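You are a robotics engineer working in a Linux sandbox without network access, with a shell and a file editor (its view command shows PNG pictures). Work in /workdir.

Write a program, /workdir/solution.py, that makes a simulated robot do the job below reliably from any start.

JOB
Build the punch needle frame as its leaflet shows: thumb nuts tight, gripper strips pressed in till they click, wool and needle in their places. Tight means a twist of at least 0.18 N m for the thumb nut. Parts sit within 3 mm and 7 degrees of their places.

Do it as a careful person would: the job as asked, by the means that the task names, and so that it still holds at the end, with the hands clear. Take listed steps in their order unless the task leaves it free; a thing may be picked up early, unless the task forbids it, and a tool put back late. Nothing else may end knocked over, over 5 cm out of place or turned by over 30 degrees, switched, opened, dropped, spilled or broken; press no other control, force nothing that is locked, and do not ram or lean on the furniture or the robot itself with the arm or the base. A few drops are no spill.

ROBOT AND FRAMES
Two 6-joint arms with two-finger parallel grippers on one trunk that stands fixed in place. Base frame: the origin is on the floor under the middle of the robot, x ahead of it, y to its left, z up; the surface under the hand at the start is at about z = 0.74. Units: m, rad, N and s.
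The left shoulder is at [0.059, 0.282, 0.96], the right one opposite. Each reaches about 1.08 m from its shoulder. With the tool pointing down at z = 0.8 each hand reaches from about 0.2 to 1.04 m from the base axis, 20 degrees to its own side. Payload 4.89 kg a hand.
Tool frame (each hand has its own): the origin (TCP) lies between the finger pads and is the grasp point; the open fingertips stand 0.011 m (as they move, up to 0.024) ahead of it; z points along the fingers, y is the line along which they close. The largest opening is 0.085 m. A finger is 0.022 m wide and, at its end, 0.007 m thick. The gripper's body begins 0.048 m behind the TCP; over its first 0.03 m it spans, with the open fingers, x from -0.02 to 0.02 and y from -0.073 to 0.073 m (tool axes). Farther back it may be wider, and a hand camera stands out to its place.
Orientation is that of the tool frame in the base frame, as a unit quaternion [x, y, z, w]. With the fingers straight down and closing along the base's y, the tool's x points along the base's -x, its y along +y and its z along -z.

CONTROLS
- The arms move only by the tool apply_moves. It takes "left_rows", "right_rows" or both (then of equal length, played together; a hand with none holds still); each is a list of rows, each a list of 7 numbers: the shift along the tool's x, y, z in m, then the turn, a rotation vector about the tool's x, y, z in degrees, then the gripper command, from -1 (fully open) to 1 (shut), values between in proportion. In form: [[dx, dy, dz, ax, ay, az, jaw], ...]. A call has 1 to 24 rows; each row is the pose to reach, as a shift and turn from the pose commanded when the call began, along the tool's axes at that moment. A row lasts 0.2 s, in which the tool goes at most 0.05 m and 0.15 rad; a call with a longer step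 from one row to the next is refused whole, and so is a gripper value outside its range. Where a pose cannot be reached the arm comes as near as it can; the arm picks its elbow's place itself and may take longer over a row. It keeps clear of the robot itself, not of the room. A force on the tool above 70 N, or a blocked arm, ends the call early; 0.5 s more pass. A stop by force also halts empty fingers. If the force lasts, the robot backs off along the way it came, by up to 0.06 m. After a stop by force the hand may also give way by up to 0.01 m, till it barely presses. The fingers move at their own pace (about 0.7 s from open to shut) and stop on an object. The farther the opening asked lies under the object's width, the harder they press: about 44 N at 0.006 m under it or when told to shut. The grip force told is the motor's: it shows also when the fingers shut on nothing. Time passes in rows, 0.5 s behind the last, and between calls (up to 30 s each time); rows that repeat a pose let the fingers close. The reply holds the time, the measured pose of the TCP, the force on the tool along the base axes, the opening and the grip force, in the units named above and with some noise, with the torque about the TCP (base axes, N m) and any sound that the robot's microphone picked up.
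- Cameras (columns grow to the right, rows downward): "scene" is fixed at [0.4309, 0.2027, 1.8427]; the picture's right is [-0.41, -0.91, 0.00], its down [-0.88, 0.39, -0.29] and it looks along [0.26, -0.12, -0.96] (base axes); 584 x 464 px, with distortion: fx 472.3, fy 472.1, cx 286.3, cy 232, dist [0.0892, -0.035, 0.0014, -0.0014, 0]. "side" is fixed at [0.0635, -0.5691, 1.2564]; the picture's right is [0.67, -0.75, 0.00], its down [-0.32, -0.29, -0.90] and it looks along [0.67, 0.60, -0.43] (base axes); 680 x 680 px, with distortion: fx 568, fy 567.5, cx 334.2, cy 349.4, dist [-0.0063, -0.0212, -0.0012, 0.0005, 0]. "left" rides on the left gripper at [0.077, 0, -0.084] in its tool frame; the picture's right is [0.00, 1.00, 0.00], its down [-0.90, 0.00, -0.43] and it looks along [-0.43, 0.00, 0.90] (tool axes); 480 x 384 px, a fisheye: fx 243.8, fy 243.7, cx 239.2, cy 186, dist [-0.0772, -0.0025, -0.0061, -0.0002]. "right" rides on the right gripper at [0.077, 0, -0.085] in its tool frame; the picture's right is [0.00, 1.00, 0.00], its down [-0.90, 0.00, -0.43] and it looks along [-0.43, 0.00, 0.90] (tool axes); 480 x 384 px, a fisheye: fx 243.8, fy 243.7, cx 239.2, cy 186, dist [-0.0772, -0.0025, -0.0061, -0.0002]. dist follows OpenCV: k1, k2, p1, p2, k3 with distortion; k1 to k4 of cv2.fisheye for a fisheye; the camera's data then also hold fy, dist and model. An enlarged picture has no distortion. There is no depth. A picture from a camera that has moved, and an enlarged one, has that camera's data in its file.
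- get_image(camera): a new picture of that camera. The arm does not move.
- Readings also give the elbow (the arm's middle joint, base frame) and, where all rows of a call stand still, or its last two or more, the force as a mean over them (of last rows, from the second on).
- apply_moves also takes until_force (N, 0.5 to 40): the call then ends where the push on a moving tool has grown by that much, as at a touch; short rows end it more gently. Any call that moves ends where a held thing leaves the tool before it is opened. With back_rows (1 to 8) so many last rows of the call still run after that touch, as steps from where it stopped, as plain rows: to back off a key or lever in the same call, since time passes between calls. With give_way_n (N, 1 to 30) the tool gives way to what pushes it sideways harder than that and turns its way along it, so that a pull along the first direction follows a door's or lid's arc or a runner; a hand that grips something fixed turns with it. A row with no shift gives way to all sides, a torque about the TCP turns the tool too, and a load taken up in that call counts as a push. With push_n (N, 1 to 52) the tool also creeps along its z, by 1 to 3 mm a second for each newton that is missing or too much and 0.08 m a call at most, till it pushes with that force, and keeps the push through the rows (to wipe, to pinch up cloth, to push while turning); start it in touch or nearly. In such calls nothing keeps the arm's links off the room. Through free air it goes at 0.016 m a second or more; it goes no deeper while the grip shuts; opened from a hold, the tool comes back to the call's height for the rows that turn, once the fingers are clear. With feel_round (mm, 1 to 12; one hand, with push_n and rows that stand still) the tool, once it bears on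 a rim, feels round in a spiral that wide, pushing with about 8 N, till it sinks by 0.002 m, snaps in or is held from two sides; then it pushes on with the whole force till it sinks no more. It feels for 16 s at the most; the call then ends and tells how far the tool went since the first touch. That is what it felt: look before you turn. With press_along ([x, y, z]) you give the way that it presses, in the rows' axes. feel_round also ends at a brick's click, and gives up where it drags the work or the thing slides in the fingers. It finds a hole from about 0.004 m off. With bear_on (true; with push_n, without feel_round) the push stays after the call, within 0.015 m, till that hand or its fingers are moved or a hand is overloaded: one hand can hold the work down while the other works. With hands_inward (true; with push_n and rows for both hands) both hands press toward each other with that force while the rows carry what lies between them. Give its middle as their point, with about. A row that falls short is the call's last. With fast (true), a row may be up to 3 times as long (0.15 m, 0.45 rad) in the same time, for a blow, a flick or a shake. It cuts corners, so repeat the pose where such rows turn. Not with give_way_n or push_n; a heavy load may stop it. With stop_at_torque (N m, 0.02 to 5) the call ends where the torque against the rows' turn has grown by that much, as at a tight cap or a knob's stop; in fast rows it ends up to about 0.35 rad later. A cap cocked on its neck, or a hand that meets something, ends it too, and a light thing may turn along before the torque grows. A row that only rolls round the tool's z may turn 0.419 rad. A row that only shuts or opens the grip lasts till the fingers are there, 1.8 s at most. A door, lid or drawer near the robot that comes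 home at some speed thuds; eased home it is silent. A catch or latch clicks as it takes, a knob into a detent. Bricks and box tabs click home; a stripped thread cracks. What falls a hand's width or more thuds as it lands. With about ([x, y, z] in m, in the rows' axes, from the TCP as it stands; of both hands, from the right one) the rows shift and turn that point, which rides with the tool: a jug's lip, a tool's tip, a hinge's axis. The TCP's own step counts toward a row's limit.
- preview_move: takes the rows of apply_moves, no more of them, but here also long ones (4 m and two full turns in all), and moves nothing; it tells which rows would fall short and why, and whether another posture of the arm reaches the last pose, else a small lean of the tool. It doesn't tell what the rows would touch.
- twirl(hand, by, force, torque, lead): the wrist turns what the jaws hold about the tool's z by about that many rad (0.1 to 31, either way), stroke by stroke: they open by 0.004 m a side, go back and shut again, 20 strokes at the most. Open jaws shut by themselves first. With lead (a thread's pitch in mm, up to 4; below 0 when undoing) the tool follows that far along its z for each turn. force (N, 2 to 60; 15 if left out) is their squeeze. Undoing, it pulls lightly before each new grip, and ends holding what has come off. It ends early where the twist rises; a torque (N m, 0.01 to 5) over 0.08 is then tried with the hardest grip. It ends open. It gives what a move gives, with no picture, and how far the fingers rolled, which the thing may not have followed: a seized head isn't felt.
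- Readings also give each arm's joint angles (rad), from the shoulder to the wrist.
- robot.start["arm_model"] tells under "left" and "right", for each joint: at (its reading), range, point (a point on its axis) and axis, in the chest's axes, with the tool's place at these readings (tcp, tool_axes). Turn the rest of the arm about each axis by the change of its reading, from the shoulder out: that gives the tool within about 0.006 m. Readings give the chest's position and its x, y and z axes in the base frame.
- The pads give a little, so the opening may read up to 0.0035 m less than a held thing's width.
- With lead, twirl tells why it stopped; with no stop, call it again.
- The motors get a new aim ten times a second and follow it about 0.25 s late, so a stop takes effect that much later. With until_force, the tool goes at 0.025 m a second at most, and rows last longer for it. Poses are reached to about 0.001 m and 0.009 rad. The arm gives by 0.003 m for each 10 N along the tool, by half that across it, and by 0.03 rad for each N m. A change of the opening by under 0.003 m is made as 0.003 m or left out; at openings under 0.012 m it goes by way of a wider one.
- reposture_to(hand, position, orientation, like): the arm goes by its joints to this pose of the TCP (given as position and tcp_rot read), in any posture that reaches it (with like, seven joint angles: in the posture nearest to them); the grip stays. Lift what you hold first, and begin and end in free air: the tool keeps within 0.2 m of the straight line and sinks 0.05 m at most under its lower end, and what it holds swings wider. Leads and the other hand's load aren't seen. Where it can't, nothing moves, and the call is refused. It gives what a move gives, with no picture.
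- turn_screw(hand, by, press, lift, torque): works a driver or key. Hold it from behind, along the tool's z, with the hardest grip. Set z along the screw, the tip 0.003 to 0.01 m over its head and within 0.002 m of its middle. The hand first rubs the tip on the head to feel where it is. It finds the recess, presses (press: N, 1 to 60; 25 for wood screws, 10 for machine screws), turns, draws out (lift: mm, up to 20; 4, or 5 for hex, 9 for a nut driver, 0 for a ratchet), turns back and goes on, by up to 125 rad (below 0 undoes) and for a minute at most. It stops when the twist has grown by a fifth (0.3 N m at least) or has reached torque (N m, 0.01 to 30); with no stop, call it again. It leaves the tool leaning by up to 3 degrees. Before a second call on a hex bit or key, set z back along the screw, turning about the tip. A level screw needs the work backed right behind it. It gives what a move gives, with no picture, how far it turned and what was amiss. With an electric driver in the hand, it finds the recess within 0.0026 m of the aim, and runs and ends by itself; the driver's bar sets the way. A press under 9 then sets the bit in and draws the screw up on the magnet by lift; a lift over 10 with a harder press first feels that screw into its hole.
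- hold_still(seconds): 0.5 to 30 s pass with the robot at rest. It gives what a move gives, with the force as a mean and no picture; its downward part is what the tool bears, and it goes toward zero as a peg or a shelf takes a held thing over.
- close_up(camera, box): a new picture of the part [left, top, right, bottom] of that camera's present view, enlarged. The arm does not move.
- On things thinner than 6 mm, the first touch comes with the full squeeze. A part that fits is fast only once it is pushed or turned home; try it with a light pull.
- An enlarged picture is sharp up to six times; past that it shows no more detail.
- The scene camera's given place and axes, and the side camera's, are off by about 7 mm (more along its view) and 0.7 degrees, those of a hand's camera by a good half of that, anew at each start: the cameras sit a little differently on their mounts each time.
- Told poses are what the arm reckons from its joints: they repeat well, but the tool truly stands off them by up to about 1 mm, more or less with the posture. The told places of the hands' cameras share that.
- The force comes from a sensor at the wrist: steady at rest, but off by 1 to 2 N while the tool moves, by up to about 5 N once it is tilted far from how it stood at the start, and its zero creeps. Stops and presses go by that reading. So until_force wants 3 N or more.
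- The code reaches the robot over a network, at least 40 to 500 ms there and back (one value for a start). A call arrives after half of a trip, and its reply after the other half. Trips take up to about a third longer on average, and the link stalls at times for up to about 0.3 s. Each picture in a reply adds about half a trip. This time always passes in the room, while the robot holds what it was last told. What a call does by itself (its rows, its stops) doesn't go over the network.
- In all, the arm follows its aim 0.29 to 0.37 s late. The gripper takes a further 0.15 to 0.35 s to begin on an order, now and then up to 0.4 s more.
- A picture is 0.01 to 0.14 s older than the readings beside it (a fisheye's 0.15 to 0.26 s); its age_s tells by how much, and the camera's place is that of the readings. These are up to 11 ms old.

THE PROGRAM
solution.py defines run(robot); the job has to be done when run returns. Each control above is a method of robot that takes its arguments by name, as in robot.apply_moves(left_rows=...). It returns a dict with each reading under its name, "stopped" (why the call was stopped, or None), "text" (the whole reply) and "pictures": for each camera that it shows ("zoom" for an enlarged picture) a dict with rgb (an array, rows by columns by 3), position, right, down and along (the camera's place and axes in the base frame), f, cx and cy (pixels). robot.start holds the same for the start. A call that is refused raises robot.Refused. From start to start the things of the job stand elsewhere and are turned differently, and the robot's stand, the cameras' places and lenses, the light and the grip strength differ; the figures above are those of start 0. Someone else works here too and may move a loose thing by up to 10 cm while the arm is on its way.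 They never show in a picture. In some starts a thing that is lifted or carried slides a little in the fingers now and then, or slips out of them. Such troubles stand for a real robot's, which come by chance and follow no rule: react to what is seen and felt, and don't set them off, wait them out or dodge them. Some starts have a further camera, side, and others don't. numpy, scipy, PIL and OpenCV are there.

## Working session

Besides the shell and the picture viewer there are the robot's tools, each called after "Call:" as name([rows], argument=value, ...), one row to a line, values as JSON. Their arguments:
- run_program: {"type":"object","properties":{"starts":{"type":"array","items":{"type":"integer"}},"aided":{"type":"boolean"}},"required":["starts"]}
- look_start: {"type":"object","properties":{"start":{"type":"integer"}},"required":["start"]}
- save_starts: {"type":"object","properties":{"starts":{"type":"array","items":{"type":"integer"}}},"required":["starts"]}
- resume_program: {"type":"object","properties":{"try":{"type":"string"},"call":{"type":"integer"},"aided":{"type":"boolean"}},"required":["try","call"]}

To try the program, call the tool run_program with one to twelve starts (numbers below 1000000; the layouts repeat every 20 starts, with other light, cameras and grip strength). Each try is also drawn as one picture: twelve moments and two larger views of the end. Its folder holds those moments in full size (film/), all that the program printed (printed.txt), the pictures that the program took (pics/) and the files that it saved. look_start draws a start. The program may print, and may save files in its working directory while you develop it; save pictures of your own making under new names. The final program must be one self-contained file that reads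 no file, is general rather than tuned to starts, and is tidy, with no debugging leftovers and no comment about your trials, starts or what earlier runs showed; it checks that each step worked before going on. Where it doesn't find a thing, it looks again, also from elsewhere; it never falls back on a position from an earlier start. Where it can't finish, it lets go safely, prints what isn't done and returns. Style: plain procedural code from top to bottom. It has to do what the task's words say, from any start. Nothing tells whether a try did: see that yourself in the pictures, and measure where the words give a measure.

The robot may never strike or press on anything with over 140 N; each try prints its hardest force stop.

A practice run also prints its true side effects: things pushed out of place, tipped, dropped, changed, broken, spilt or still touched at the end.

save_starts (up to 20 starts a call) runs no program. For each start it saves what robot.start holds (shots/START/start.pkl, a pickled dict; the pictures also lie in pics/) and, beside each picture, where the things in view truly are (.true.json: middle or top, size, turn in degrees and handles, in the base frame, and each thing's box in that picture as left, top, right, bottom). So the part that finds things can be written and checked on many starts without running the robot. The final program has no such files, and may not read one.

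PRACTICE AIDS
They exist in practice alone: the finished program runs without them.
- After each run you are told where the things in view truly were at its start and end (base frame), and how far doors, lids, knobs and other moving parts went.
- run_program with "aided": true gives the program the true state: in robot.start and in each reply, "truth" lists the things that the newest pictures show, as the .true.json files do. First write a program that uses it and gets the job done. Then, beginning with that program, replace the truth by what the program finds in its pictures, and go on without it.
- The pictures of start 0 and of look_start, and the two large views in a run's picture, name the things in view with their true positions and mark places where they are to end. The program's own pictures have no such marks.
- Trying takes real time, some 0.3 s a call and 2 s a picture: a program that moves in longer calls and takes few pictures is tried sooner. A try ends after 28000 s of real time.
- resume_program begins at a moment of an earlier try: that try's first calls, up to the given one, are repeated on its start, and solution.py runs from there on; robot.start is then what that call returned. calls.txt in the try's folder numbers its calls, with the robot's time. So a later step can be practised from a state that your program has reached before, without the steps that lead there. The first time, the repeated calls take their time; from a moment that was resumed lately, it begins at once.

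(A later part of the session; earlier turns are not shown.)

```bash
cd /workdir && cat src/p2_see.py | head -c 29500
```

```text
# ---------------------------------------------------------------- seeing

LENS = pose((0.077, 0, -0.0845), (0, -0.4457, 0)) @ pose(turn=(0, 0, np.pi / 2))
SIGHT = unit(np.array([-0.22, 0, 1]))
GOOD, CLEAR = 0.45, 0.76
mount = {hand: np.eye(4) for hand in HANDS}
wood = {hand: np.array([0.23, -0.37, 5.24]) for hand in HANDS}


def pixels(picture, points):
    """Where points, given in the camera's frame, show in the picture."""
    return points[..., :2] / np.maximum(points[..., 2:], 1e-3) * picture["f"] + picture["centre"]


def eye_of(picture):
    return picture["told"] @ mount[picture["hand"]]


def sample(image, at):
    """The image at those pixels, and which of them lie in it."""
    column, row = np.rint(at[..., 0]).astype(int), np.rint(at[..., 1]).astype(int)
    inside = (column > 2) & (row > 2) & (column < image.shape[1] - 3) & (row < image.shape[0] - 3)
    return image[row * inside, column * inside], inside


def snap(hand, points, margin=0.01):
    """An enlarged picture of the points, with a mask of what the hands leave free."""
    camera = link["cameras"][hand]
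    local = put(inv(tool[hand] @ LENS), points)
    angle = np.minimum(np.arctan2(norm(local[:, :2], axis=1), local[:, 2]), 0.8)
    at = unit(local[:, :2]) * (angle * (1 + camera["dist"][0] * angle ** 2) * camera["f"])[:, None]
    height, width = camera["rgb"].shape[:2]
    half = np.clip(np.ptp(at, axis=0).max() / 2 + margin / norm(local, axis=1).min() * camera["f"], 30, 165)
    middle = (at.min(0) + at.max(0)) / 2 + [camera["cx"], camera["cy"]]
    middle = np.clip(middle, half, [width - half, height - half])
    shot = call("close_up", camera=hand, box=[int(v) for v in (*middle - half, *middle + half)])["pictures"]["zoom"]
    axes = Rotation.from_matrix(np.stack([shot["right"], shot["down"], shot["along"]], 1))
    picture = dict(hand=hand, told=pose(shot["position"], axes.as_rotvec()), f=shot["f"],
                   centre=np.array([shot["cx"], shot["cy"]]), rgb=shot["rgb"], maps={},
                   smooth=cv2.GaussianBlur(shot["rgb"].astype(np.float32), (0, 0), 0.7))
    free = np.ones(shot["rgb"].shape[:2], np.uint8)
    for block in gripper(readings[hand + "_opening"])[:9]:
        corners = put(inv(eye_of(picture)) @ tool[hand], shell(block, 1.0, -0.002))
        at = np.clip(pixels(picture, corners), -3000, 3000).astype(np.int32)
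        cv2.fillConvexPoly(free, cv2.convexHull(at), 0)
    picture["free"] = free
    picture["beside"] = [(gripper(readings[OTHER[hand] + "_opening"]), tool[OTHER[hand]])]
    return picture


def outline(kind, eye):
    """Points and directions along the edges that an eye (in the thing's frame) sees of it."""
    edges = [kind["edges"]]
    for block in kind["solids"][kind["solids"][:, 6] > 0]:
        away = (eye - block[:3])[:2]
        radius_at_eye = block[3:5].mean() + (block[4] - block[3]) * (eye[2] - block[2]) / (2 * block[5])
        for side in (-1, 1) if norm(away) > 1.1 * abs(radius_at_eye) else ():
            angle = np.arctan2(away[1], away[0]) + side * np.arccos(radius_at_eye / norm(away))
            out = np.array([np.cos(angle), np.sin(angle), 0])
            edges.append(stroke(block[:3] + out * block[3] - UP * block[5],
                                block[:3] + out * block[4] + UP * block[5], kind["spacing"]))
    edges = np.vstack(edges)
    return edges[~hidden(kind["own"], edges[:, :3], eye, 0.0003)]


def screens(picture, thing):
    """What may hide a thing in a picture: the other things, held or not, and the other hand."""
    return pack(picture["beside"] + [(t["kind"]["solids"], t["pose"]) for t in things if t is not thing])


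def unhidden(picture, screen, seen_as, points):
    """Which of a thing's points show; seen_as is its pose in the camera's frame."""
    eye = eye_of(picture)
    free, inside = sample(picture["free"], pixels(picture, put(seen_as, points)))
    return inside & (free > 0) & ~hidden(screen, put(eye @ seen_as, points), eye[:3, 3], 0.0007)


def match_edges(picture, kind, screen, seen_as, width):
    """Pairs the outline with the steps in colour nearby: points, normals, pixels and weights."""
    edges = outline(kind, inv(seen_as)[:3, 3])
    edges = edges[unhidden(picture, screen, seen_as, edges[:, :3])]
    at = pixels(picture, put(seen_as, edges[:, :3]))
    along = unit(pixels(picture, put(seen_as, edges[:, :3] + 1e-4 * edges[:, 3:])) - at)
    normal = along[:, ::-1] * [1, -1]
    if not len(edges):
        return edges[:, :3], normal, at, np.zeros(0)
    offsets = np.arange(-int(2.5 * width) - 3, int(2.5 * width) + 4)
    profile = 0
    for aside in (-1.2, 0, 1.2):
        line = ((at + aside * along)[:, None] + offsets[:, None] * normal[:, None]).astype(np.float32)
        profile += cv2.remap(picture["smooth"], line, None, cv2.INTER_LINEAR, borderMode=cv2.BORDER_REPLICATE) / 3
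    change = norm(profile[:, 2:] - profile[:, :-2], axis=2)
    before, here, after = change[:, :-2], change[:, 1:-1], change[:, 2:]
    peak = (here > before) & (here >= after) & (here > 7)
    offsets = offsets[2:-2] + peak * 0.5 * (before - after) / np.minimum(before - 2 * here + after, -1e-6)
    best = np.arange(len(at)), (np.minimum(here * peak, 60) * np.exp(-0.5 * (offsets / (1.5 * width)) ** 2)).argmax(1)
    return edges[:, :3], normal, at + offsets[best][:, None] * normal, np.minimum((here * peak)[best], 40) / 40


def align(views, seen_as, leeway, reach):
    """Fits x so that for each of the views (picture, thing) the thing, at its pose seen_as(x) in the camera's
    frame, meets the edges. leeway is how far each x is likely from 0; reach is how far off the edges may be, in m."""
    x, leeway = np.zeros(len(leeway)), np.array(leeway)
    screen = [screens(picture, thing) for picture, thing in views]
    widest = max(reach * p["f"] / norm(put(T, t["kind"]["middle"])) for (p, t), T in zip(views, seen_as(x)))
    for width in np.r_[np.geomspace(max(widest, 1.5), 1, 6), 1]:
        pairs = [match_edges(p, t["kind"], s, T, width) for (p, t), s, T in zip(views, screen, seen_as(x))]

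        def misfit(x):
            return np.concatenate([((pixels(p, put(T, points)) - at) * normal).sum(1)
                                   for (p, _), T, (points, normal, at, _) in zip(views, seen_as(x), pairs)])

        errors, strength, step = misfit(x), np.concatenate([pair[3] for pair in pairs]), 0 * x
        slopes = np.stack([(misfit(x + 1e-5 * axis) - errors) / 1e-5 for axis in np.eye(len(x))], 1)
        for _ in range(6):
            weights = 0.1 * strength / (1 + ((errors + slopes @ step) / width) ** 2) ** 2 / width
            normal_matrix = slopes.T @ (slopes * weights[:, None]) + np.diag(leeway ** -2.0)
            step = -np.linalg.solve(normal_matrix, slopes.T @ (weights * errors) + x / leeway ** 2)
        x = x + step
    return x


def tints(rgb):
    logs = np.log(rgb.astype(np.float32) + 8)
    return np.stack([logs[..., 0] - logs[..., 1], logs[..., 2] - logs[..., 1], logs[..., 1]], -1)


def likeness(rgb, hand, kind):
    """From 0 to 1: how well colours go with that kind of thing."""
    tint, spread = kind["tint"]
    glare = np.interp(rgb[..., :1], (240, 253), (1, 1.8))
    return np.exp(-(((tints(rgb) - wood[hand] - tint) / spread / glare) ** 2).sum(-1) ** 2 / 8)


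def quality(picture, parts):
    """From 0 to 1: how well the picture's edges and colours bear out the parts at their poses."""
    found = []
    for part in parts:
        kind, seen_as, screen = part["kind"], inv(eye_of(picture)) @ part["pose"], screens(picture, part)
        slack = max(1.2, 0.0007 * picture["f"] / norm(put(seen_as, kind["middle"])))
        points, normal, at, strength = match_edges(picture, kind, screen, seen_as, slack / 1.2)
        met = (norm(pixels(picture, put(seen_as, points)) - at, axis=1) < slack) * np.minimum(2 * strength, 1)
        skin = kind["skin"][~hidden(kind["own"], kind["skin"], inv(seen_as)[:3, 3], 0.0003)]
        skin = skin[unhidden(picture, screen, seen_as, skin)]
        colours = sample(picture["smooth"], pixels(picture, put(seen_as, skin)))[0]
        found.append((met, normal, likeness(colours, picture["hand"], kind)))
    met, normal, alike = (np.concatenate(column) for column in zip(*found))
    if len(met) < 20 or len(alike) < 3:
        return 0.0
    weakest = np.linalg.eigvals(inv(normal.T @ normal + np.eye(2)) @ ((normal.T * met) @ normal + 0.5 * np.eye(2))).real.min()
    return met.mean() ** 0.65 * weakest ** 0.35 * min(1, (0.7 if parts[0].get("hand") else 0.5) + alike.mean())


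def refit(pictures, thing, leeway, reach, frame=None):
    """Corrects a thing's pose (the base's with the legs and rails on it); leeway holds for shifts and turns
    in frame (default: about its middle, in base axes). Returns the worst of the pictures' qualities."""
    frame = pose(middle_of(thing)) if frame is None else frame
    move(thing, thing["pose"])
    parts = [thing] + [t for t in riders(thing) if t["name"] in ("leg", "long rail", "short rail")]
    views = list(itertools.product(pictures, parts))
    chains = [(inv(eye_of(p)) @ frame, inv(frame) @ t["pose"]) for p, t in views]

    def seen_as(x):
        change = pose(x[:3], x[3:])
        return [outer @ change @ inner for outer, inner in chains]

    x = align(views, seen_as, leeway, reach)
    move(thing, frame @ pose(x[:3], x[3:]) @ chains[0][1])
    return min(quality(picture, parts) for picture in pictures)


def settle(pictures, thing, leeway, scatter, tries, frame=None, enough=CLEAR):
    """Refits a thing, and until the fit is good enough does so again from poses scattered around; keeps the best."""
    frame = pose(middle_of(thing)) if frame is None else frame
    start, chance = thing["pose"], np.random.default_rng(0)
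    best = (-1, 0.0, start)
    for k in range(tries):
        size = 0 if k < 2 else 0.3 + 0.7 * k / tries
        x = size * chance.normal(size=6) * scatter
        around = best[2] if k % 2 else start
        thing["pose"] = frame @ pose(x[:3], x[3:]) @ inv(frame) @ around
        score = refit(pictures, thing, leeway, 0.003, frame)
        change = inv(frame) @ thing["pose"] @ inv(start) @ frame
        far = norm(np.r_[change[:3, 3], turn_of(change)] / np.add(scatter, leeway))
        best = max(best, (score - 0.04 * far, score, thing["pose"]), key=lambda trial: trial[0])
        if best[1] > enough:
            break
    move(thing, best[2])
    return best[1]


def coarse_maps(picture, scale):
    """The picture shrunk, and for eight directions how clear an edge runs near each pixel."""
    if scale not in picture["maps"]:
        small = cv2.resize(picture["smooth"], None, fx=scale, fy=scale, interpolation=cv2.INTER_AREA)
        dx, dy = (cv2.Sobel(small, -1, *order) / 4 for order in ((1, 0), (0, 1)))
        change = [norm(np.cos(a) * dx + np.sin(a) * dy, axis=2) for a in np.arange(8) * np.pi / 8]
        clear = np.clip((np.stack(change, -1) - np.stack(change[4:] + change[:4], -1) - 4) / 24, 0, 1)
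        clear = 0.6 * cv2.dilate(clear, np.ones((3, 3))) + 0.4 * clear
        free = cv2.resize(picture["free"], small.shape[1::-1], interpolation=cv2.INTER_NEAREST)
        picture["maps"][scale] = small, np.float32(np.vstack(clear.transpose(2, 0, 1))), np.float32(free)
    return picture["maps"][scale]


def guesses(picture, name, around, radius, upset=False):
    """Likely poses of such a thing within radius of a point, each after its rough score.
    An upset thing may lie on any side, and on top of others."""
    kind, eye = KINDS[name], eye_of(picture)
    view, step = inv(eye), np.clip(kind["size"] / 50, 0.002, 0.006)
    scale = min(1.0, round(2 * norm(eye[:3, 3] - around) / picture["f"] / step * 20) / 20 + 0.05)
    small, clear, free = coarse_maps(picture, scale)
    alike = np.float32(likeness(small, picture["hand"], kind)) * free
    spots = grid(*[np.arange(-radius, radius + step, step) + middle for middle in around[:2]], [TABLE])
    if name not in FIXTURES:
        spots[:, 2] = floor_at(spots)
    if upset:
        tops = np.c_[spots[:, :2], top_at(spots, 0.3 * kind["size"])]
        spots = np.vstack([spots, tops[tops[:, 2] > TABLE + 0.04]])

    def where(points, shifts):
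        """The shrunk picture's pixels of the points, for each of the shifts."""
        local = [np.add.outer(a, b, dtype=np.float32) for a, b in zip(put(view, shifts).T, view[:3, :3] @ points.T)]
        zoom, centre = np.float32(picture["f"] * scale) / local[2], np.float32((picture["centre"] + 0.5) * scale - 0.5)
        return local[0] * zoom + centre[0], local[1] * zoom + centre[1]

    def read(image, at):
        return cv2.remap(image, *at, cv2.INTER_NEAREST)

    found = []
    for rest in kind["rests"][:None if upset else 1]:
        upright = rest[2, 2] > 0.9
        span = 2 * np.pi / (kind["folds"] if upright else 1)
        extent = norm(put(rest, kind["hull"])[:, :2], axis=1).max()
        yaws = np.linspace(0, span, 1 if upright and kind["folds"] > 4 else int(span * extent / step / 1.5) + 1, endpoint=False)
        wide = int(0.008 / step * 4) + 1
        hopeful, inside = sample(cv2.dilate(alike, np.ones((wide, wide))), np.hstack(where(put(rest, [kind["middle"]]), spots)))
        places = spots[inside & (hopeful > 0.5)]
        tiles = np.floor((places[:, :2] - around[:2]) / max(0.08, extent) + 0.5) @ [1, 100]
        for tile, yaw in itertools.product(np.unique(tiles), yaws):
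            shifts = places[tiles == tile]
            T = flat(0, 0, 0, yaw) @ rest
            local_eye = put(inv(T), eye[:3, 3] - shifts.mean(0))
            skin = kind["skin"][::len(kind["skin"]) // 60 + 1]
            at = where(put(T, skin[~hidden(kind["own"], skin, local_eye, 0.0003)]), shifts)
            colour = np.minimum(read(alike, at).sum(1) / np.maximum(read(free, at).sum(1), 1) / 0.7, 1)
            shifts, colour = shifts[colour > 0.5], colour[colour > 0.5]
            if not len(shifts):
                continue
            edges = outline(kind, local_eye)
            edges = edges[::len(edges) // 70 + 1]
            at = where(put(T, edges[:, :3]), shifts)
            ahead = where(put(T, edges[:, :3] + 1e-3 * edges[:, 3:]), shifts[:1])
            direction = np.rint(np.arctan2(at[0][:1] - ahead[0], ahead[1] - at[1][:1]) * 8 / np.pi) % 8
            shown = read(free, at)
            edge = (read(clear, (at[0], at[1] + direction * len(free))) * shown).sum(1)
            scores = colour * edge / np.maximum(shown.sum(1), 0.8 * len(edges))
            found += [(scores[i], shifted(T, shifts[i])) for i in np.argsort(-scores)[:40] if scores[i] > 0.25]
    best, tried = [], []
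    for score, T in sorted(found, key=lambda pair: -pair[0]):
        if len(best) < 10 and all(norm((T - S)[:3, 3]) > 4 * step or (T * S)[:3, :3].sum() < 2.7 for S in tried):
            tried.append(T)
            if all(sunk_in(dict(kind=kind, pose=T), other) < 0.35 for other in named(*HOLDS)):
                best.append((score, T))
    return best


def upset_guesses(picture, name, around, radius):
    """The guesses for an upset thing, also as it would come to rest along the same line of sight."""
    kind, eye = KINDS[name], eye_of(picture)[:3, 3]
    for score, T in guesses(picture, name, around, radius, True):
        rested, middle = come_to_rest(kind, T), put(T, kind["middle"])
        lift = (put(rested, kind["middle"]) - middle)[2]
        if lift > -0.015:
            yield score, T
        if abs(lift) > 0.002:
            nearer = (eye - middle) * lift / (eye - middle)[2]
            yield score, come_to_rest(kind, shifted(T, nearer * [1, 1, 0]))
            yield score, shifted(rested, nearer * [1, 1, 0])


LEVEL = (0.01, 0.01, 0.001, 0.002, 0.002, 0.1)
UNSURE = (0.01, 0.01, 0.008, 0.015, 0.015, 0.1)
SWAYING = (0.002, 0.002, 0.0001, 0.001, 0.001, 0.001), (0.002, 0.002, 0, 0, 0, 0), 30
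CLOSE = (0.002, 0.002, 0.001, 0.002, 0.002, 0.02)
# Stages of a fit (see measure): flat or anyhow on the table; unmoved, slid or swung in the fingers.
LYING = [(0, (0.004, 0.004, 0.001, 0.002, 0.002, 0.04), (0.004, 0.004, 0.001, 0, 0, 0.04), 6),
         (CLEAR, (0.005, 0.005, 0.005, 0.04, 0.04, 0.05), (0.005, 0.005, 0.005, 0.06, 0.06, 0.06), 16)]
HELD = [(0, (0.001, 0.0005, 0.0003, 0.002, 0.003, 0.004), (0, 0, 0, 0, 0, 0), 1),
        (CLEAR, (0.003, 0.001, 0.001, 0.004, 0.03, 0.01), (0.007, 0, 0.007, 0, 0.15, 0), 36),
        (GOOD, (0.003, 0.001, 0.003, 0.004, 0.1, 0.01), (0.007, 0, 0.007, 0, 0.9, 0), 50)]


def lies_low(kind, T):
    """Whether a thing lies flat on the table or a floor."""
    return np.abs(T[2, :3]).max() > 0.9999 and put(T, kind["hull"])[:, 2].min() < floor_at(T[None, :3, 3])[0] + 0.002


def spot(views, name, upset=False, leeway=LEVEL):
    """Adds and returns the clearest such thing, not known yet, in the views (picture, point, radius); or None."""
    kind, trials, finds = KINDS[name], [], []
    reach, scatter = np.clip(kind["size"] / 60, 0.002, 0.005), max(0.003, kind["size"] / 30)
    for picture, around, radius in views:
        for rough, T in (upset_guesses if upset else guesses)(picture, name, around, radius):
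            trial, raised = dict(name=name, kind=kind, pose=T), upset and not lies_low(kind, T)
            score = refit([picture], trial, UNSURE if raised else leeway, reach)
            if score > (0.3 if raised else GOOD) and has_room(trial):
                trials.append((score + 2 * rough, rough, picture, trial, raised))
    for _, rough, picture, trial, raised in sorted(trials, key=lambda entry: -entry[0])[:5 if upset else 1]:
        spread = (scatter, scatter, 0.005 * raised, 0, 0, 0.01)
        score = settle([picture], trial, UNSURE if raised else leeway, spread, 30, enough=0.9)
        if score > GOOD and has_room(trial):
            finds.append((score + rough - 0.03 * raised, trial["pose"]))
    return add(name, max(finds, key=lambda pair: pair[0])[1]) if finds else None


def relocate(picture, fixture):
    """Finds a fixture again that may have been moved; it keeps its pose unless it clearly was."""
    before, trials = fixture["pose"], []
    for _, T in [(1, before)] + guesses(picture, fixture["name"], before[:3, 3], 0.13):
        T = flat(*T[:2, 3], before[2, 3], turn_of(T)[2])
        fixture["pose"] = min((T, T @ flat(0, 0, 0, np.pi)), key=lambda T: apart(T, before)[1])
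        trials.append((refit([picture], fixture, LEVEL, 0.005) + 0.03 * (not trials), fixture["pose"]))
    fixture["pose"] = max(trials, key=lambda pair: pair[0])[1]
    score = settle([picture], fixture, LEVEL, (0.01, 0.01, 0, 0, 0, 0.01), 30, enough=0.9)
    off, askew = apart(fixture["pose"], before)
    move(fixture, fixture["pose"] if score > GOOD and (off > 0.003 or askew > 0.015) else before)


def viewpoint(hand, point, distance, like):
    """A tool pose, as like the given one as reach and room allow, whose camera looks at the point."""
    poses, costs = [], []
    for lean, yaw in itertools.product(LEANS, np.arange(-5, 7) * np.pi / 6):
        T = pose(turn=lean) @ flat(0, 0, 0, yaw) @ pose(turn=turn_of(like))
        poses.append(shifted(T, point - put(T, LENS[:3, 3] + distance * SIGHT)))
        costs.append(norm(lean) + 0.3 * abs(yaw))
    spare, _, _, joints = posture(hand, np.array(poses))
    packed, balls = obstacles(), hand_balls(hand)
    usable = (spare > 0.01) & (arm_clearance(packed, joints) > 0.02)
    for k in np.argsort(costs):
        if usable[k] and poses[k][2, 2] < -0.5 and clearance(packed, poses[k], balls, 0.02) >= 0.02:
            return poses[k]
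    raise Setback(f"the {hand} hand cannot look there")


def look(hand, point, distance, radius, like=DOWN):
    """Goes to look at what lies within radius of a point."""
    travel(hand, viewpoint(hand, point, distance, like))
    return snap(hand, point + radius * np.array([[1, 0, 0], [-1, 0, 0], [0, 1, 0], [0, -1, 0]]), 0)


def calibrate(hand, base):
    """Finds how the camera truly sits on the hand, and the wood's colour, from views of the base."""
    pictures, sightings = [], []
    for yaw, lean, aside, distance in ((0, 0, 0, 0.4), (1.4, 0.3, 0.04, 0.3), (0, -0.3, 0, 0.27), (-1.4, 0, -0.04, 0.3)):
        point = put(base["pose"], (aside, 0, 0))
        like = flat(0, 0, 0, yaw) @ DOWN @ pose(turn=(0, lean, 0))
        picture = look(hand, point, distance, 0.2, like)
        before = base["pose"]
        forget(base)
        seen = spot([(picture, before[:3, 3], 0.025)], "base", leeway=UNSURE)
        things[:] = [t for t in things if t["name"] != "base"] + [base]
        if seen:
            pictures.append(picture)
            sightings.append(inv(eye_of(picture)) @ seen["pose"])
    if len(pictures) < 3:
        raise Setback("the base does not show where it was")
    corners = shell(base["kind"]["solids"][0], 1.0)
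    leeway = np.array([0.02, 0.02, 0.001, 1e-4, 1e-4, 0.1] + [0.004] * 3 + [0.008] * 3)

    def seen_as(x):
        return [inv(p["told"] @ pose(x[6:9], x[9:])) @ base["pose"] @ pose(x[:3], x[3:6]) for p in pictures]

    def misfit(x):
        errors = [pixels(p, put(T, corners)) - pixels(p, put(S, corners)) for p, T, S in zip(pictures, seen_as(x), sightings)]
        return np.r_[np.ravel(errors) / 3, x / leeway]

    rough = least_squares(misfit, np.zeros(12), x_scale=leeway, loss="soft_l1").x
    x = rough + align([(picture, base) for picture in pictures], lambda x: seen_as(rough + x), leeway, 0.004)
    base["pose"], mount[hand] = base["pose"] @ pose(x[:3], x[3:6]), pose(x[6:9], x[9:])
    if min(quality(picture, [base]) for picture in pictures) < GOOD:
        raise Setback("the views of the base do not agree")
    board = put(inv(eye_of(pictures[0])) @ base["pose"], grid(np.linspace(-0.12, 0.1, 20), np.linspace(-0.06, 0.06, 20), [0]))
    wood[hand] = np.median(tints(sample(pictures[0]["smooth"], pixels(pictures[0], board))[0]), 0)


def find_pins(pictures, strip):
    """Rolls a strip's pose to the side on which the pictures show its rows of pins."""
    kind, T = strip["kind"], strip["pose"]
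    along = np.arange(0.005 - kind["size"] / 2, kind["size"] / 2 - 0.005, 0.0005)
    rolls = [turned(T, T[:3, 0] * k * np.pi / 2, middle_of(strip)) for k in range(4)]
    ripples = []
    for roll in rolls:
        ripple = 0
        for picture, row in itertools.product(pictures, (-0.0035, 0, 0.0035)):
            seen_as, strongest = inv(eye_of(picture)) @ roll, 0
            for line in (grid(along, [row + aside], [height]) for aside in (-7e-4, 0, 7e-4) for height in (0.0145, 0.0153)):
                shows = unhidden(picture, screens(picture, strip), seen_as, line)
                shows &= ~hidden(kind["own"], line, inv(seen_as)[:3, 3], 0)
                if shows.sum() > 60:
                    grey = sample(picture["rgb"], pixels(picture, put(seen_as, line[shows])))[0].mean(1)
                    steps = np.clip(np.diff(grey), -60, 60)
                    strongest = max(strongest, abs((steps * np.exp(2j * np.pi * along[shows][1:] / 0.004)).mean()))
            ripple += strongest
        ripples.append(ripple)
    if max(ripples) < 2:
        ripples = [-roll[2, 2] for roll in rolls]
    strip["pose"] = rolls[int(np.argmax(ripples))]


def nearer_hand(point):
    return "left" if point[1] > 0.05 else "right"


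def picture_of(hand, thing, margin=0.02):
    return snap(hand, put(thing["pose"], thing["kind"]["hull"]), margin)


def two_views(hand, thing, margin):
    """Pictures of a thing from aslant and from above."""
    yaw, pictures = np.arcsin(length_of(thing)[1]), []
    for lean in ((0.4 * HANDS[hand], 0, 0), (0, 0, 0)):
        like = flat(0, 0, 0, yaw) @ DOWN @ pose(turn=lean)
        travel(hand, viewpoint(hand, middle_of(thing), 0.19 + 0.35 * thing["kind"]["size"], like))
        pictures.append(picture_of(hand, thing, margin))
    return pictures


def measure(pictures, thing, stages=LYING, frame=None):
    """Fits a thing with more and more freedom while the fit is not good enough for the next stage to be
    left out; a freer fit counts only if it is clearly better. Returns the quality."""
    start, score = thing["pose"], -1
    for enough, leeway, scatter, tries in stages:
        if score < enough:
            kept, thing["pose"] = thing["pose"], thing["pose"] if score > GOOD else start
            freer = settle(pictures, thing, leeway, scatter, tries, frame)
            thing["pose"], score = (thing["pose"], freer) if freer > score + 0.06 else (kept, score)
    return score


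def reconsider(pictures, thing, score):
    """Tries whether a thing lies upside down or, if its fit is not clear, otherwise than was thought."""
    rivals = [turned(thing["pose"], np.pi * thing["pose"][:3, 0], middle_of(thing))] * (thing["name"] == "nut")
    forget(thing)
    if score < CLEAR:
        rivals += [T for _, T in upset_guesses(pictures[-1], thing["name"], middle_of(thing), 0.04)]
    trials = [dict(thing, pose=T) for T in rivals]
    trials = [(refit(pictures, trial, UNSURE, 0.004), trial) for trial in trials]
    things.append(thing)
    for better, trial in sorted(trials, key=lambda pair: -pair[0]):
        before, thing["pose"] = thing["pose"], trial["pose"]
        if better > max(score + 0.03, GOOD) and has_room(thing):
            return measure(pictures, thing)
        thing["pose"] = before
    return score


def examine(thing):
    """Measures a loose thing from two sides; forgets it, and returns None, if the pictures do not bear it out."""
    for _ in range(2):
        expected = middle_of(thing)
        try:
            pictures = two_views(nearer_hand(expected), thing, 0.03)
        except Setback:
            return forget(thing)
        score = reconsider(pictures, thing, measure(pictures, thing))
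        if score < GOOD or norm(middle_of(thing) - expected) < 0.012:
            break
    if "strip" in thing["name"]:
        find_pins(pictures, thing)
        score = measure(pictures, thing)
    if score < GOOD:
        return forget(thing)
    thing["quality"] = score
    level(thing)
    return thing


def level(thing):
    """Takes a thing that lies nearly flat, and nearly on a floor or in its socket, to do so exactly."""
    T, middle = thing["pose"], middle_of(thing)
    axis = np.abs(T[2, :3]).argmax()
    lean = np.cross(T[:3, axis] * np.sign(T[2, axis]), UP)
    if norm(lean) < 0.05 and norm(lean) * thing["kind"]["size"] < 0.004:
        thing["pose"] = turned(T, lean, middle)
        sockets = [(rack["pose"] @ socket)[:3, 3] for rack in named("rack") for name, socket in SOCKETS if name == thing["name"]]
        support = max([*floor_at(middle[None])] + [z for *xy, z in sockets if norm(middle[:2] - xy) < 0.01])
        gap = put(thing["pose"], thing["kind"]["hull"])[:, 2].min() - support
        thing["pose"] = shifted(thing["pose"], -gap * UP * (abs(gap) < 0.0035))


def hunt(name, hint, everywhere):
    """Searches for such a thing near the hint, or all over the table, from two sides. A find that is not clear
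    counts only if no better one turns up. None if there is none."""
    centre, finds = named("base")[0]["pose"][:3, 3], []
    points = grid(centre[0] + np.array([-0.24, 0.02]), centre[1] + np.arange(-2, 3) * 0.27, [TABLE])
    points = [np.r_[hint[:2], TABLE], *points[np.argsort(norm(points - hint, axis=1))][:None if everywhere else 2]]
    for yaw, point in itertools.product((0, 1.5), points):
        with suppress(Setback):
            picture = look(nearer_hand(point), point, 0.38, 0.21, flat(0, 0, 0, yaw) @ DOWN)
            thing = spot([(picture, point, 0.19)], name, upset=True)
            if thing and examine(thing):
                forget(thing)
                finds += [dict(thing, stray=True)] * has_room(thing)
        if finds and finds[-1]["quality"] > CLEAR:
            break
    things.extend(sorted(finds, key=lambda thing: thing["quality"])[-1:])
    return things[-1] if finds else None


def find_base():
    """Finds the base and sets up both hand cameras on it."""
    for x, y, yaw in ((0.72, 0.1, 0), (0.62, -0.15, 0), (0.62, 0.35, 0), (0.72, 0.1, 1.5), (0.55, 0.1, -1.5)):
        point = np.array([x, y, TABLE])
        picture = look(nearer_hand(point), point, 0.5, 0.3, flat(0, 0, 0, yaw) @ DOWN)
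        base = spot([(picture, point, 0.2)], "base", leeway=UNSURE)
        if base:
            base["pose"] = flat(*base["pose"][:2, 3], TABLE + 0.024, turn_of(base["pose"])[2])
            try:
                for hand in HANDS:
                    calibrate(hand, base)
                return base
            except Setback:
                forget(base)
    raise Setback("the base was not found")


def check_trays():
    """Looks whether a tray has been moved; what is in it has then moved with it."""
    for holder in named("wide tray", "narrow tray"):
        before = holder["pose"]
        contents = [t for t in named("rack", *HOLDS) if not t["hand"] and is_over(holder, middle_of(t))]
        with suppress(Setback):
            relocate(look(nearer_hand(before[:3, 3]), before[:3, 3], 0.45, 0.28), holder)
        for thing in contents:
            thing["pose"] = holder["pose"] @ inv(before) @ thing["pose"]


def survey(base):
    """Finds the trays around the base, and the parts in and near them."""
    views, racks = [], []
    for hand, x, y, name in (("right", -0.06, -0.33, "wide tray"), ("right", -0.2, 0, "narrow tray"),
                             ("left", -0.05, 0.36, "wide tray")):
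        point = np.r_[base["pose"][:2, 3] + [x, y], TABLE]
        for yaw in (0, 1.5):
            views.append((look(hand, point, 0.45, 0.26, 
```

```bash
cd /workdir && cat src/p2_see.py | tail -c +29501; cat src/p3_plan.py
```

```text
flat(0, 0, 0, yaw) @ DOWN), point, 0.3))
            holder = spot([(views[-1][0], point, 0.14)], name)
            if holder:
                holder["pose"] = flat(*holder["pose"][:2, 3], TABLE, turn_of(holder["pose"])[2])
                break
    for holder, (picture, _, _), yaw in itertools.product(named("wide tray"), views, (0, np.pi)):
        T = holder["pose"] @ flat(0, 0, 0, yaw)
        trials = [dict(name=name, kind=KINDS[name], pose=T @ socket) for name, socket in SOCKETS]
        racks.append((np.mean([refit([picture], trial, CLOSE, 0.002) for trial in trials]), T))
    if racks and max(score for score, _ in racks) > 0.3:
        T = max(racks, key=lambda pair: pair[0])[1]
        for name, socket in [("rack", np.eye(4))] + SOCKETS:
            add(name, T @ socket)
    for name, count in (("wool", 1), ("nut", 4), ("long strip", 2), ("short strip", 2), ("long rail", 2), ("short rail", 2)):
        for _ in range(count):
            spot(views, name, upset="strip" in name)


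# ---------------------------------------------------------------- planning

# Where a part may be held: the point (mm), the axis across which the fingers close (3 is from corner to corner),
# the width there, and how far the fingertips may reach past the point.
RAIL_HOLDS = [((x, 0, 10), 1, 30, (7, 3, -1)) for x in (0, -35, 35, -65, 65)]
RAIL_HOLDS += [((x, 0, 10), 2, 20, (10, 4)) for x in (0, -35, 35)]
STRIP_HOLDS = [((x, 0, z), axis, width, (4, 2, -1.5))
               for x in (0, -16, 16, -32, 32, -58, 58) for z, axis, width in ((7, 1, 12), (8, 2, 16))]
HOLDS = {
    "leg": [((0, 0, z), 1, 26, (14, 8, 2)) for z in (80, 55, 32)] + [((0, 0, z), 3, 36, (9, 3)) for z in (80, 55)],
    "spindle": [((0, 0, z), 1, 10, (12, 2, -2)) for z in (70, 45, 14)],
    "needle": [((0, 0, 100), 1, 20, (18,)), ((0, 0, 72), 1, 21, (8, 2)), ((0, 0, 42), 1, 20.5, (8, 2))],
    "wool": [((0, 0, 23), 1, 54, (12, 6))],
    "nut": [((0, 0, 10), axis, 27, (7, 4, 1)) for axis in (1, 0)],
    "long rail": RAIL_HOLDS, "short rail": RAIL_HOLDS, "long strip": STRIP_HOLDS, "short strip": STRIP_HOLDS,
}
# How deep each part goes onto or into its place.
DEPTHS = {"leg": 0.018, "spindle": 0.019, "needle": 0.036, "wool": 0.066, "nut": 0.008,
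          "long rail": 0.034, "short rail": 0.024, "long strip": 0.005, "short strip": 0.005}
SETTING_DOWN, MID_TABLE = 0.02, (0.55, 0.03)
# How far above its place a part stands before it is turned or pressed home.
PROUD = {"nut": 0.006, "long strip": 0.0014, "short strip": 0.0014}


def hover(depth):
    """The height over a place from which a part is aimed at it."""
    return max(depth + 0.02, 0.038)


def grasps_of(name, known={}):
    """The tool poses in a part's frame that hold it, with their widths and what speaks against each."""
    if name not in known:
        kind, found = KINDS[name], []
        pad = grid(np.linspace(-0.01, 0.01, 6), [0], np.linspace(-0.029, -0.001, 15))
        for (point, axis, width, bites), tilt, flip in itertools.product(HOLDS[name], np.arange(24), (0, np.pi)):
            point, width = np.array(point) / 1000, width / 1000
            across = ((0, 0, np.pi / 2), (0, 0, 0), (np.pi / 2, 0, 0), (0, 0, np.pi / 4))[axis]
            at = pose(point, across) @ DOWN @ pose(turn=(0, tilt * np.pi / 12, 0))
            for bite in bites:
                tips = at @ flat(0, 0, bite / 1000, flip)
                grasp = tips @ pose((0, 0, -fingertip(width)))
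                cover = (distances(kind["own"], put(tips, pad)).min(0) < 0).mean()
                if cover > 0.06 and clearance(kind["own"], grasp, gripper_balls(width + 0.006), 0.002) >= 0.002:
                    lever = norm(np.cross(point - kind["middle"], UP))
                    low = abs(point[2] - HOLDS[name][0][0][2] / 1000)
                    found.append((grasp, width, 0.6 * (1 - min(cover / 0.35, 1)) + 6 * lever + 2 * low + (axis == 3)))
        known[name] = [np.array(column) for column in zip(*found)]
    return known[name]


def twins(thing, T):
    """The poses in which the thing is the same as at T."""
    folds = thing["kind"]["folds"]
    return [T @ flat(0, 0, 0, 2 * np.pi * k / folds) for k in range(folds)]


def rate_grasps(hand, thing, T, lift, grasps=None):
    """For each grasp, with the thing at T or a twin of it: the least cost (inf if the hand cannot
    come there and rise by lift), with that twin and the opening to come and go with."""
    poses, widths, _ = grasps or grasps_of(thing["name"])
    costs, choices = np.full(len(poses), np.inf), [None] * len(poses)
    room = obstacles(thing)
    around, with_it = (near(packed, T[:3, 3], 0.3) for packed in (room, obstacles(thing, [(thing["kind"]["solids"], T)])))
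    for twin in twins(thing, T):
        tools = twin @ poses
        spare, roll, _, joints = posture(hand, tools)
        spare = np.minimum(spare, posture(hand, shifted(tools, lift * UP))[0])
        lean = np.arccos(np.clip(-tools[:, 2, 2], -1, 1))
        ease = lean + 0.04 * roll ** 2 + 25 * np.maximum(0.012 - spare, 0)
        for k in np.flatnonzero((spare > 0) & (lean < 1.1) & (ease < costs)):
            if arm_clearance(room, joints[k:k + 1])[0] < 0.01:
                continue
            shut = clearance(around, tools[k], gripper_balls(widths[k]), 0.003)
            for slack in (0.006, 0.003, 0.0017) if shut > 0.001 else ():
                balls, gap = gripper_balls(widths[k] + 2 * slack), shut
                for height in (0, 0.015, 0.04, 0.07):
                    if gap > 0.001:
                        gap = clearance(with_it, shifted(tools[k], min(height, lift) * UP), balls, gap)
                cost = ease[k] + 300 * (0.003 - gap) + 40 * (0.006 - slack) + 0.6 * (slack < 0.003)
                if gap > 0.001 and cost < costs[k]:
                    costs[k], choices[k] = cost, (twin, widths[k] + 2 * slack)
                if gap >= shut:
                    break
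    return costs, choices


def meeting(giver, thing, first, second):
    """A pose for a part in the air at which both hands can hold it with those grasps, or None."""
    between = unit(second[:3, 2] - first[:3, 2]) * HANDS[giver]
    onto_y = pose(turn=unit(np.cross(between, [0, 1, 1e-6])) * np.arccos(np.clip(between[1], -1, 1)))
    centre, packed = named("base")[0]["pose"][:3, 3], obstacles(thing)
    options = []
    for height, yaw, spin in itertools.product((0.9, 0.96, 1.02), (0, -0.4, 0.4), np.arange(18) * np.pi / 9):
        T = flat(0, 0, 0, yaw) @ pose(turn=(0, spin, 0)) @ onto_y
        T = shifted(T, [centre[0] - 0.16, 0.05, height] - put(T, (first + second)[:3, 3] / 2))
        options.append((abs(yaw) + 10 * height + (T @ first)[2, 2] + (T @ second)[2, 2], T))
    for _, T in sorted(options, key=lambda pair: pair[0]):
        if clearance(packed, T, thing["kind"]["balls"], 0.03) < 0.03:
            continue
        for hand, grasp in ((giver, first), (OTHER[giver], second)):
            tools = np.array([T @ grasp, T @ grasp @ pose((0, 0, -0.07))])
            spare, _, _, joints = posture(hand, tools)
            if (spare.min() < 0.01 or tools[0, 2, 2] > 0.05 or arm_clearance(packed, joints).min() < 0.02
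                    or clearance(packed, tools[0], gripper_balls(0.04), 0.02) < 0.02):
                break
        else:
            return T
    return None


def can_share(first, first_width, second, second_width):
    """Whether a second hand can come in, hold on and let the first one go."""
    if first[:3, 2] @ second[:3, 2] > 0.26:
        return False
    blocks = pack([(gripper(first_width + extra), first) for extra in (0, 0.012)])
    return all(clearance(blocks, second @ pose((0, 0, -back)), gripper_balls(second_width + extra), 0.003) >= 0.003
               for back, extra in ((0, 0), (0, 0.012), (0.02, 0.012), (0.04, 0.012)))


def route(thing, goal, depth, passing=False, picks=None):
    """The cheapest way to take a thing to the goal, in one hand or passing it to the other; or None."""
    poses, widths, flaws = grasps_of(thing["name"])
    picks = picks or {hand: rate_grasps(hand, thing, thing["pose"], 0.05) for hand in HANDS}
    puts = {hand: rate_grasps(hand, thing, goal, hover(depth) + 0.005)[0] + flaws for hand in HANDS}
    options = []
    for hand, (costs, _) in picks.items():
        if passing:
            totals = (costs + flaws)[:, None] + puts[OTHER[hand]] + 1 + 1.5 * np.abs(poses[:, :3, 2] @ poses[:, :3, 2].T)
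        else:
            totals = np.where(np.eye(len(costs)), costs + puts[hand], np.inf)
        options += [(totals[i, j], hand, i, j) for i, j in zip(*np.nonzero(totals < np.inf))]
    for cost, hand, i, j in sorted(options)[:4000]:
        if not passing or (can_share(poses[i], widths[i], poses[j], widths[j]) and meeting(hand, thing, poses[i], poses[j]) is not None):
            twin, opening = picks[hand][1][i]
            return dict(cost=cost, hand=hand, twin=twin, opening=opening, grasp=poses[i], width=widths[i],
                        second=(poses[j], widths[j]) if passing else None, goal=goal, depth=depth)
    return None


def resting_places(thing, rest=None):
    """Poses, with their depths, where a thing can be put down for a while; mid-table ones first."""
    kind, base, packed = thing["kind"], named("base")[0], obstacles(thing)
    if thing["name"] == "leg" and rest is None:
        for x, y in CORNERS:
            T = base["pose"] @ flat(x / 1000, y / 1000, -0.018)
            if not any(norm((leg["pose"] - T)[:2, 3]) < 0.02 for leg in named("leg")):
                yield T, DEPTHS["leg"]
    rest = kind["rests"][1 if thing["name"] in ("leg", "spindle", "needle") else 0] if rest is None else rest
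    places = []
    framed = any("rail" in t["name"] for t in riders(base))
    for holder in named(*FIXTURES[framed:]):
        slab = holder["kind"]["solids"][0]
        for x, y, yaw in grid(*[np.arange(-3, 4) * half / 3.5 for half in slab[3:5]], (0, np.pi / 2)):
            T = holder["pose"] @ flat(x, y, slab[2] + slab[5], yaw) @ rest
            if (np.abs(put(inv(holder["pose"]) @ T, kind["hull"])[:, :2]) < slab[3:5] - 0.014).all():
                places.append(T)
    balls = kind["balls"]
    for T in sorted(places, key=lambda T: norm(T[:2, 3] - MID_TABLE)):
        if clearance(packed, shifted(T, 0.02 * UP), balls, 0.018) >= 0.018 and all(
                clearance(pack([(t["kind"]["solids"], t["pose"])]), T, balls, 0.018) >= 0.018
                for t in things if t is not thing and t["name"] not in FIXTURES):
            yield T, SETTING_DOWN


def plan(thing, goal):
    """The next carry that gets a thing to the goal: straight there, by way of a resting place
    that both hands reach, or from hand to hand; failing these, one that brings it nearer. None if there is none."""
    picks = {hand: rate_grasps(hand, thing, thing["pose"], 0.05) for hand in HANDS}
    if all(costs.min() == np.inf for costs, _ in picks.values()):
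        return None
    depth = DEPTHS[thing["name"]]
    ways = [route(thing, goal, depth, picks=picks)]
    for passing in (False, True):
        if passing and not any(ways):
            ways.append(route(thing, goal, depth, True, picks))
        for place, place_depth in itertools.islice(resting_places(thing), 4):
            if any(way and way["cost"] < 1.6 for way in ways) or (passing and any(ways)):
                break
            first = route(thing, place, place_depth, passing, picks)
            before, thing["pose"] = thing["pose"], place
            then = first and route(thing, goal, depth)
            thing["pose"] = before
            if then:
                ways.append(dict(first, cost=first["cost"] + then["cost"] + 0.6))
    for rest in thing["kind"]["rests"] * (not any(ways)):
        for place, place_depth in itertools.islice(resting_places(thing, rest), 4):
            if norm(place[:2, 3] - MID_TABLE) < norm(middle_of(thing)[:2] - MID_TABLE) - 0.05:
                ways.append(route(thing, place, place_depth, picks=picks))
    return min(filter(None, ways), key=lambda way: way["cost"], default=None)


def finger_on(thing, shift=(0, 0, 0), alongs=(0, -0.3, 0.3), asides=(0, -0.003, 0.003, -0.006, 0.006)):
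    """The hand and the tool pose with which shut fingertips bear on a thing's top, and can move by shift; or None.
    They may be off its middle by those shares of its length, and aside."""
    hull, packed, balls = put(thing["pose"], thing["kind"]["hull"]), obstacles(thing), gripper_balls(0)
    length, corners, options = length_of(thing), np.vstack([shell(block, 0.05) for block in gripper(0)[:2]]), []
    for along, aside, lean, yaw in itertools.product(alongs, asides, LEANS, np.arange(8) * np.pi / 4):
        point = middle_of(thing) + along * thing["kind"]["size"] * length
        point[2] = hull[norm((hull - point)[:, :2], axis=1) < 0.015, 2].max()
        T = pose(turn=lean) @ flat(0, 0, 0, yaw + np.arcsin(length[1])) @ DOWN
        tips = put(T, corners)
        T = shifted(T, point + aside * np.cross(UP, length) - tips[tips[:, 2] < tips[:, 2].min() + 1e-4].mean(0))
        cost = norm(lean) * (1 + 500 * abs(aside)) + abs(along) + 20 * abs(aside)
        options += [(cost + np.dot(apart(aim[hand], T), (0.3, 0.03)), hand, T) for hand in HANDS]
    for _, hand, T in sorted(options, key=lambda option: option[0]):
        way = np.array([shifted(S, height * UP) for S in [T, *slide(T, shifted(T, shift), 0.012)] for height in (0, 0.04)])
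        spare, roll, _, joints = posture(hand, way)
        if (spare.min() > 0.005 and np.abs(roll).max() < 2.4 and arm_clearance(packed, joints).min() > 0.01
                and all(clearance(packed, S, balls, 0.002) >= 0.002 for S in way)):
            return hand, T
    return None


def plan_slide(thing):
    """For a thing that the fingers cannot get around: the hand, its pose on the thing, and the shift
    that slides it to where they can. None if there is no such way."""
    start, packed, balls = thing["pose"], obstacles(thing), thing["kind"]["balls"]
    front = min(put(t["pose"], t["kind"]["hull"])[:, 0].min() for t in named(*FIXTURES))
    axes = np.array([length_of(thing), np.cross(UP, length_of(thing))])
    sizes = (np.array([0, 20, 40, 60, 90, 120]), np.array([0, 3, 6, 10, 15, 22, 40, 70]))
    shifts = grid(*[np.unique([-size, size]) / 1000 for size in sizes]) @ axes
    ways = []
    for shift in sorted(shifts, key=norm)[1:]:
        path, middle = slide(start, shifted(start, shift), 0.005), middle_of(thing) + shift
        if (middle[0] < front or np.ptp(floor_at(np.array([middle, middle - shift])))
                or any(clearance(packed, shifted(T, 0.003 * UP), balls, 0) < -0.0005 for T in path)):
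            continue
        cost = min(rate_grasps(hand, thing, path[-1], 0.05)[0].min() for hand in HANDS)
        finger = cost < np.inf and finger_on(thing, shift)
        if finger:
            ways.append((cost + 3 * norm(shift), (*finger, shift)))
        if len(ways) > 7:
            break
    return min(ways, key=lambda way: way[0])[1] if ways else None


def plan_room(thing, holder):
    """As plan_slide, for easing a tray away, once, from a thing that is wedged beside it."""
    local, half = put(inv(holder["pose"]), middle_of(thing))[:2], holder["kind"]["hull"].max(0)[:2]
    side = np.argmax(np.abs(local) - half)
    shift = -0.03 * np.sign(local[side]) * holder["pose"][:3, side]
    others = [(t["kind"]["solids"], t["pose"]) for t in things if not is_over(holder, middle_of(t))]
    free = distances(pack(others), put(shifted(holder["pose"], shift), holder["kind"]["hull"])).min() > 0.002
    finger = free and not holder["trouble"] and 0 < abs(local[side]) - half[side] < 0.03 and finger_on(holder, shift)
    return (*finger, shift) if finger else None
```

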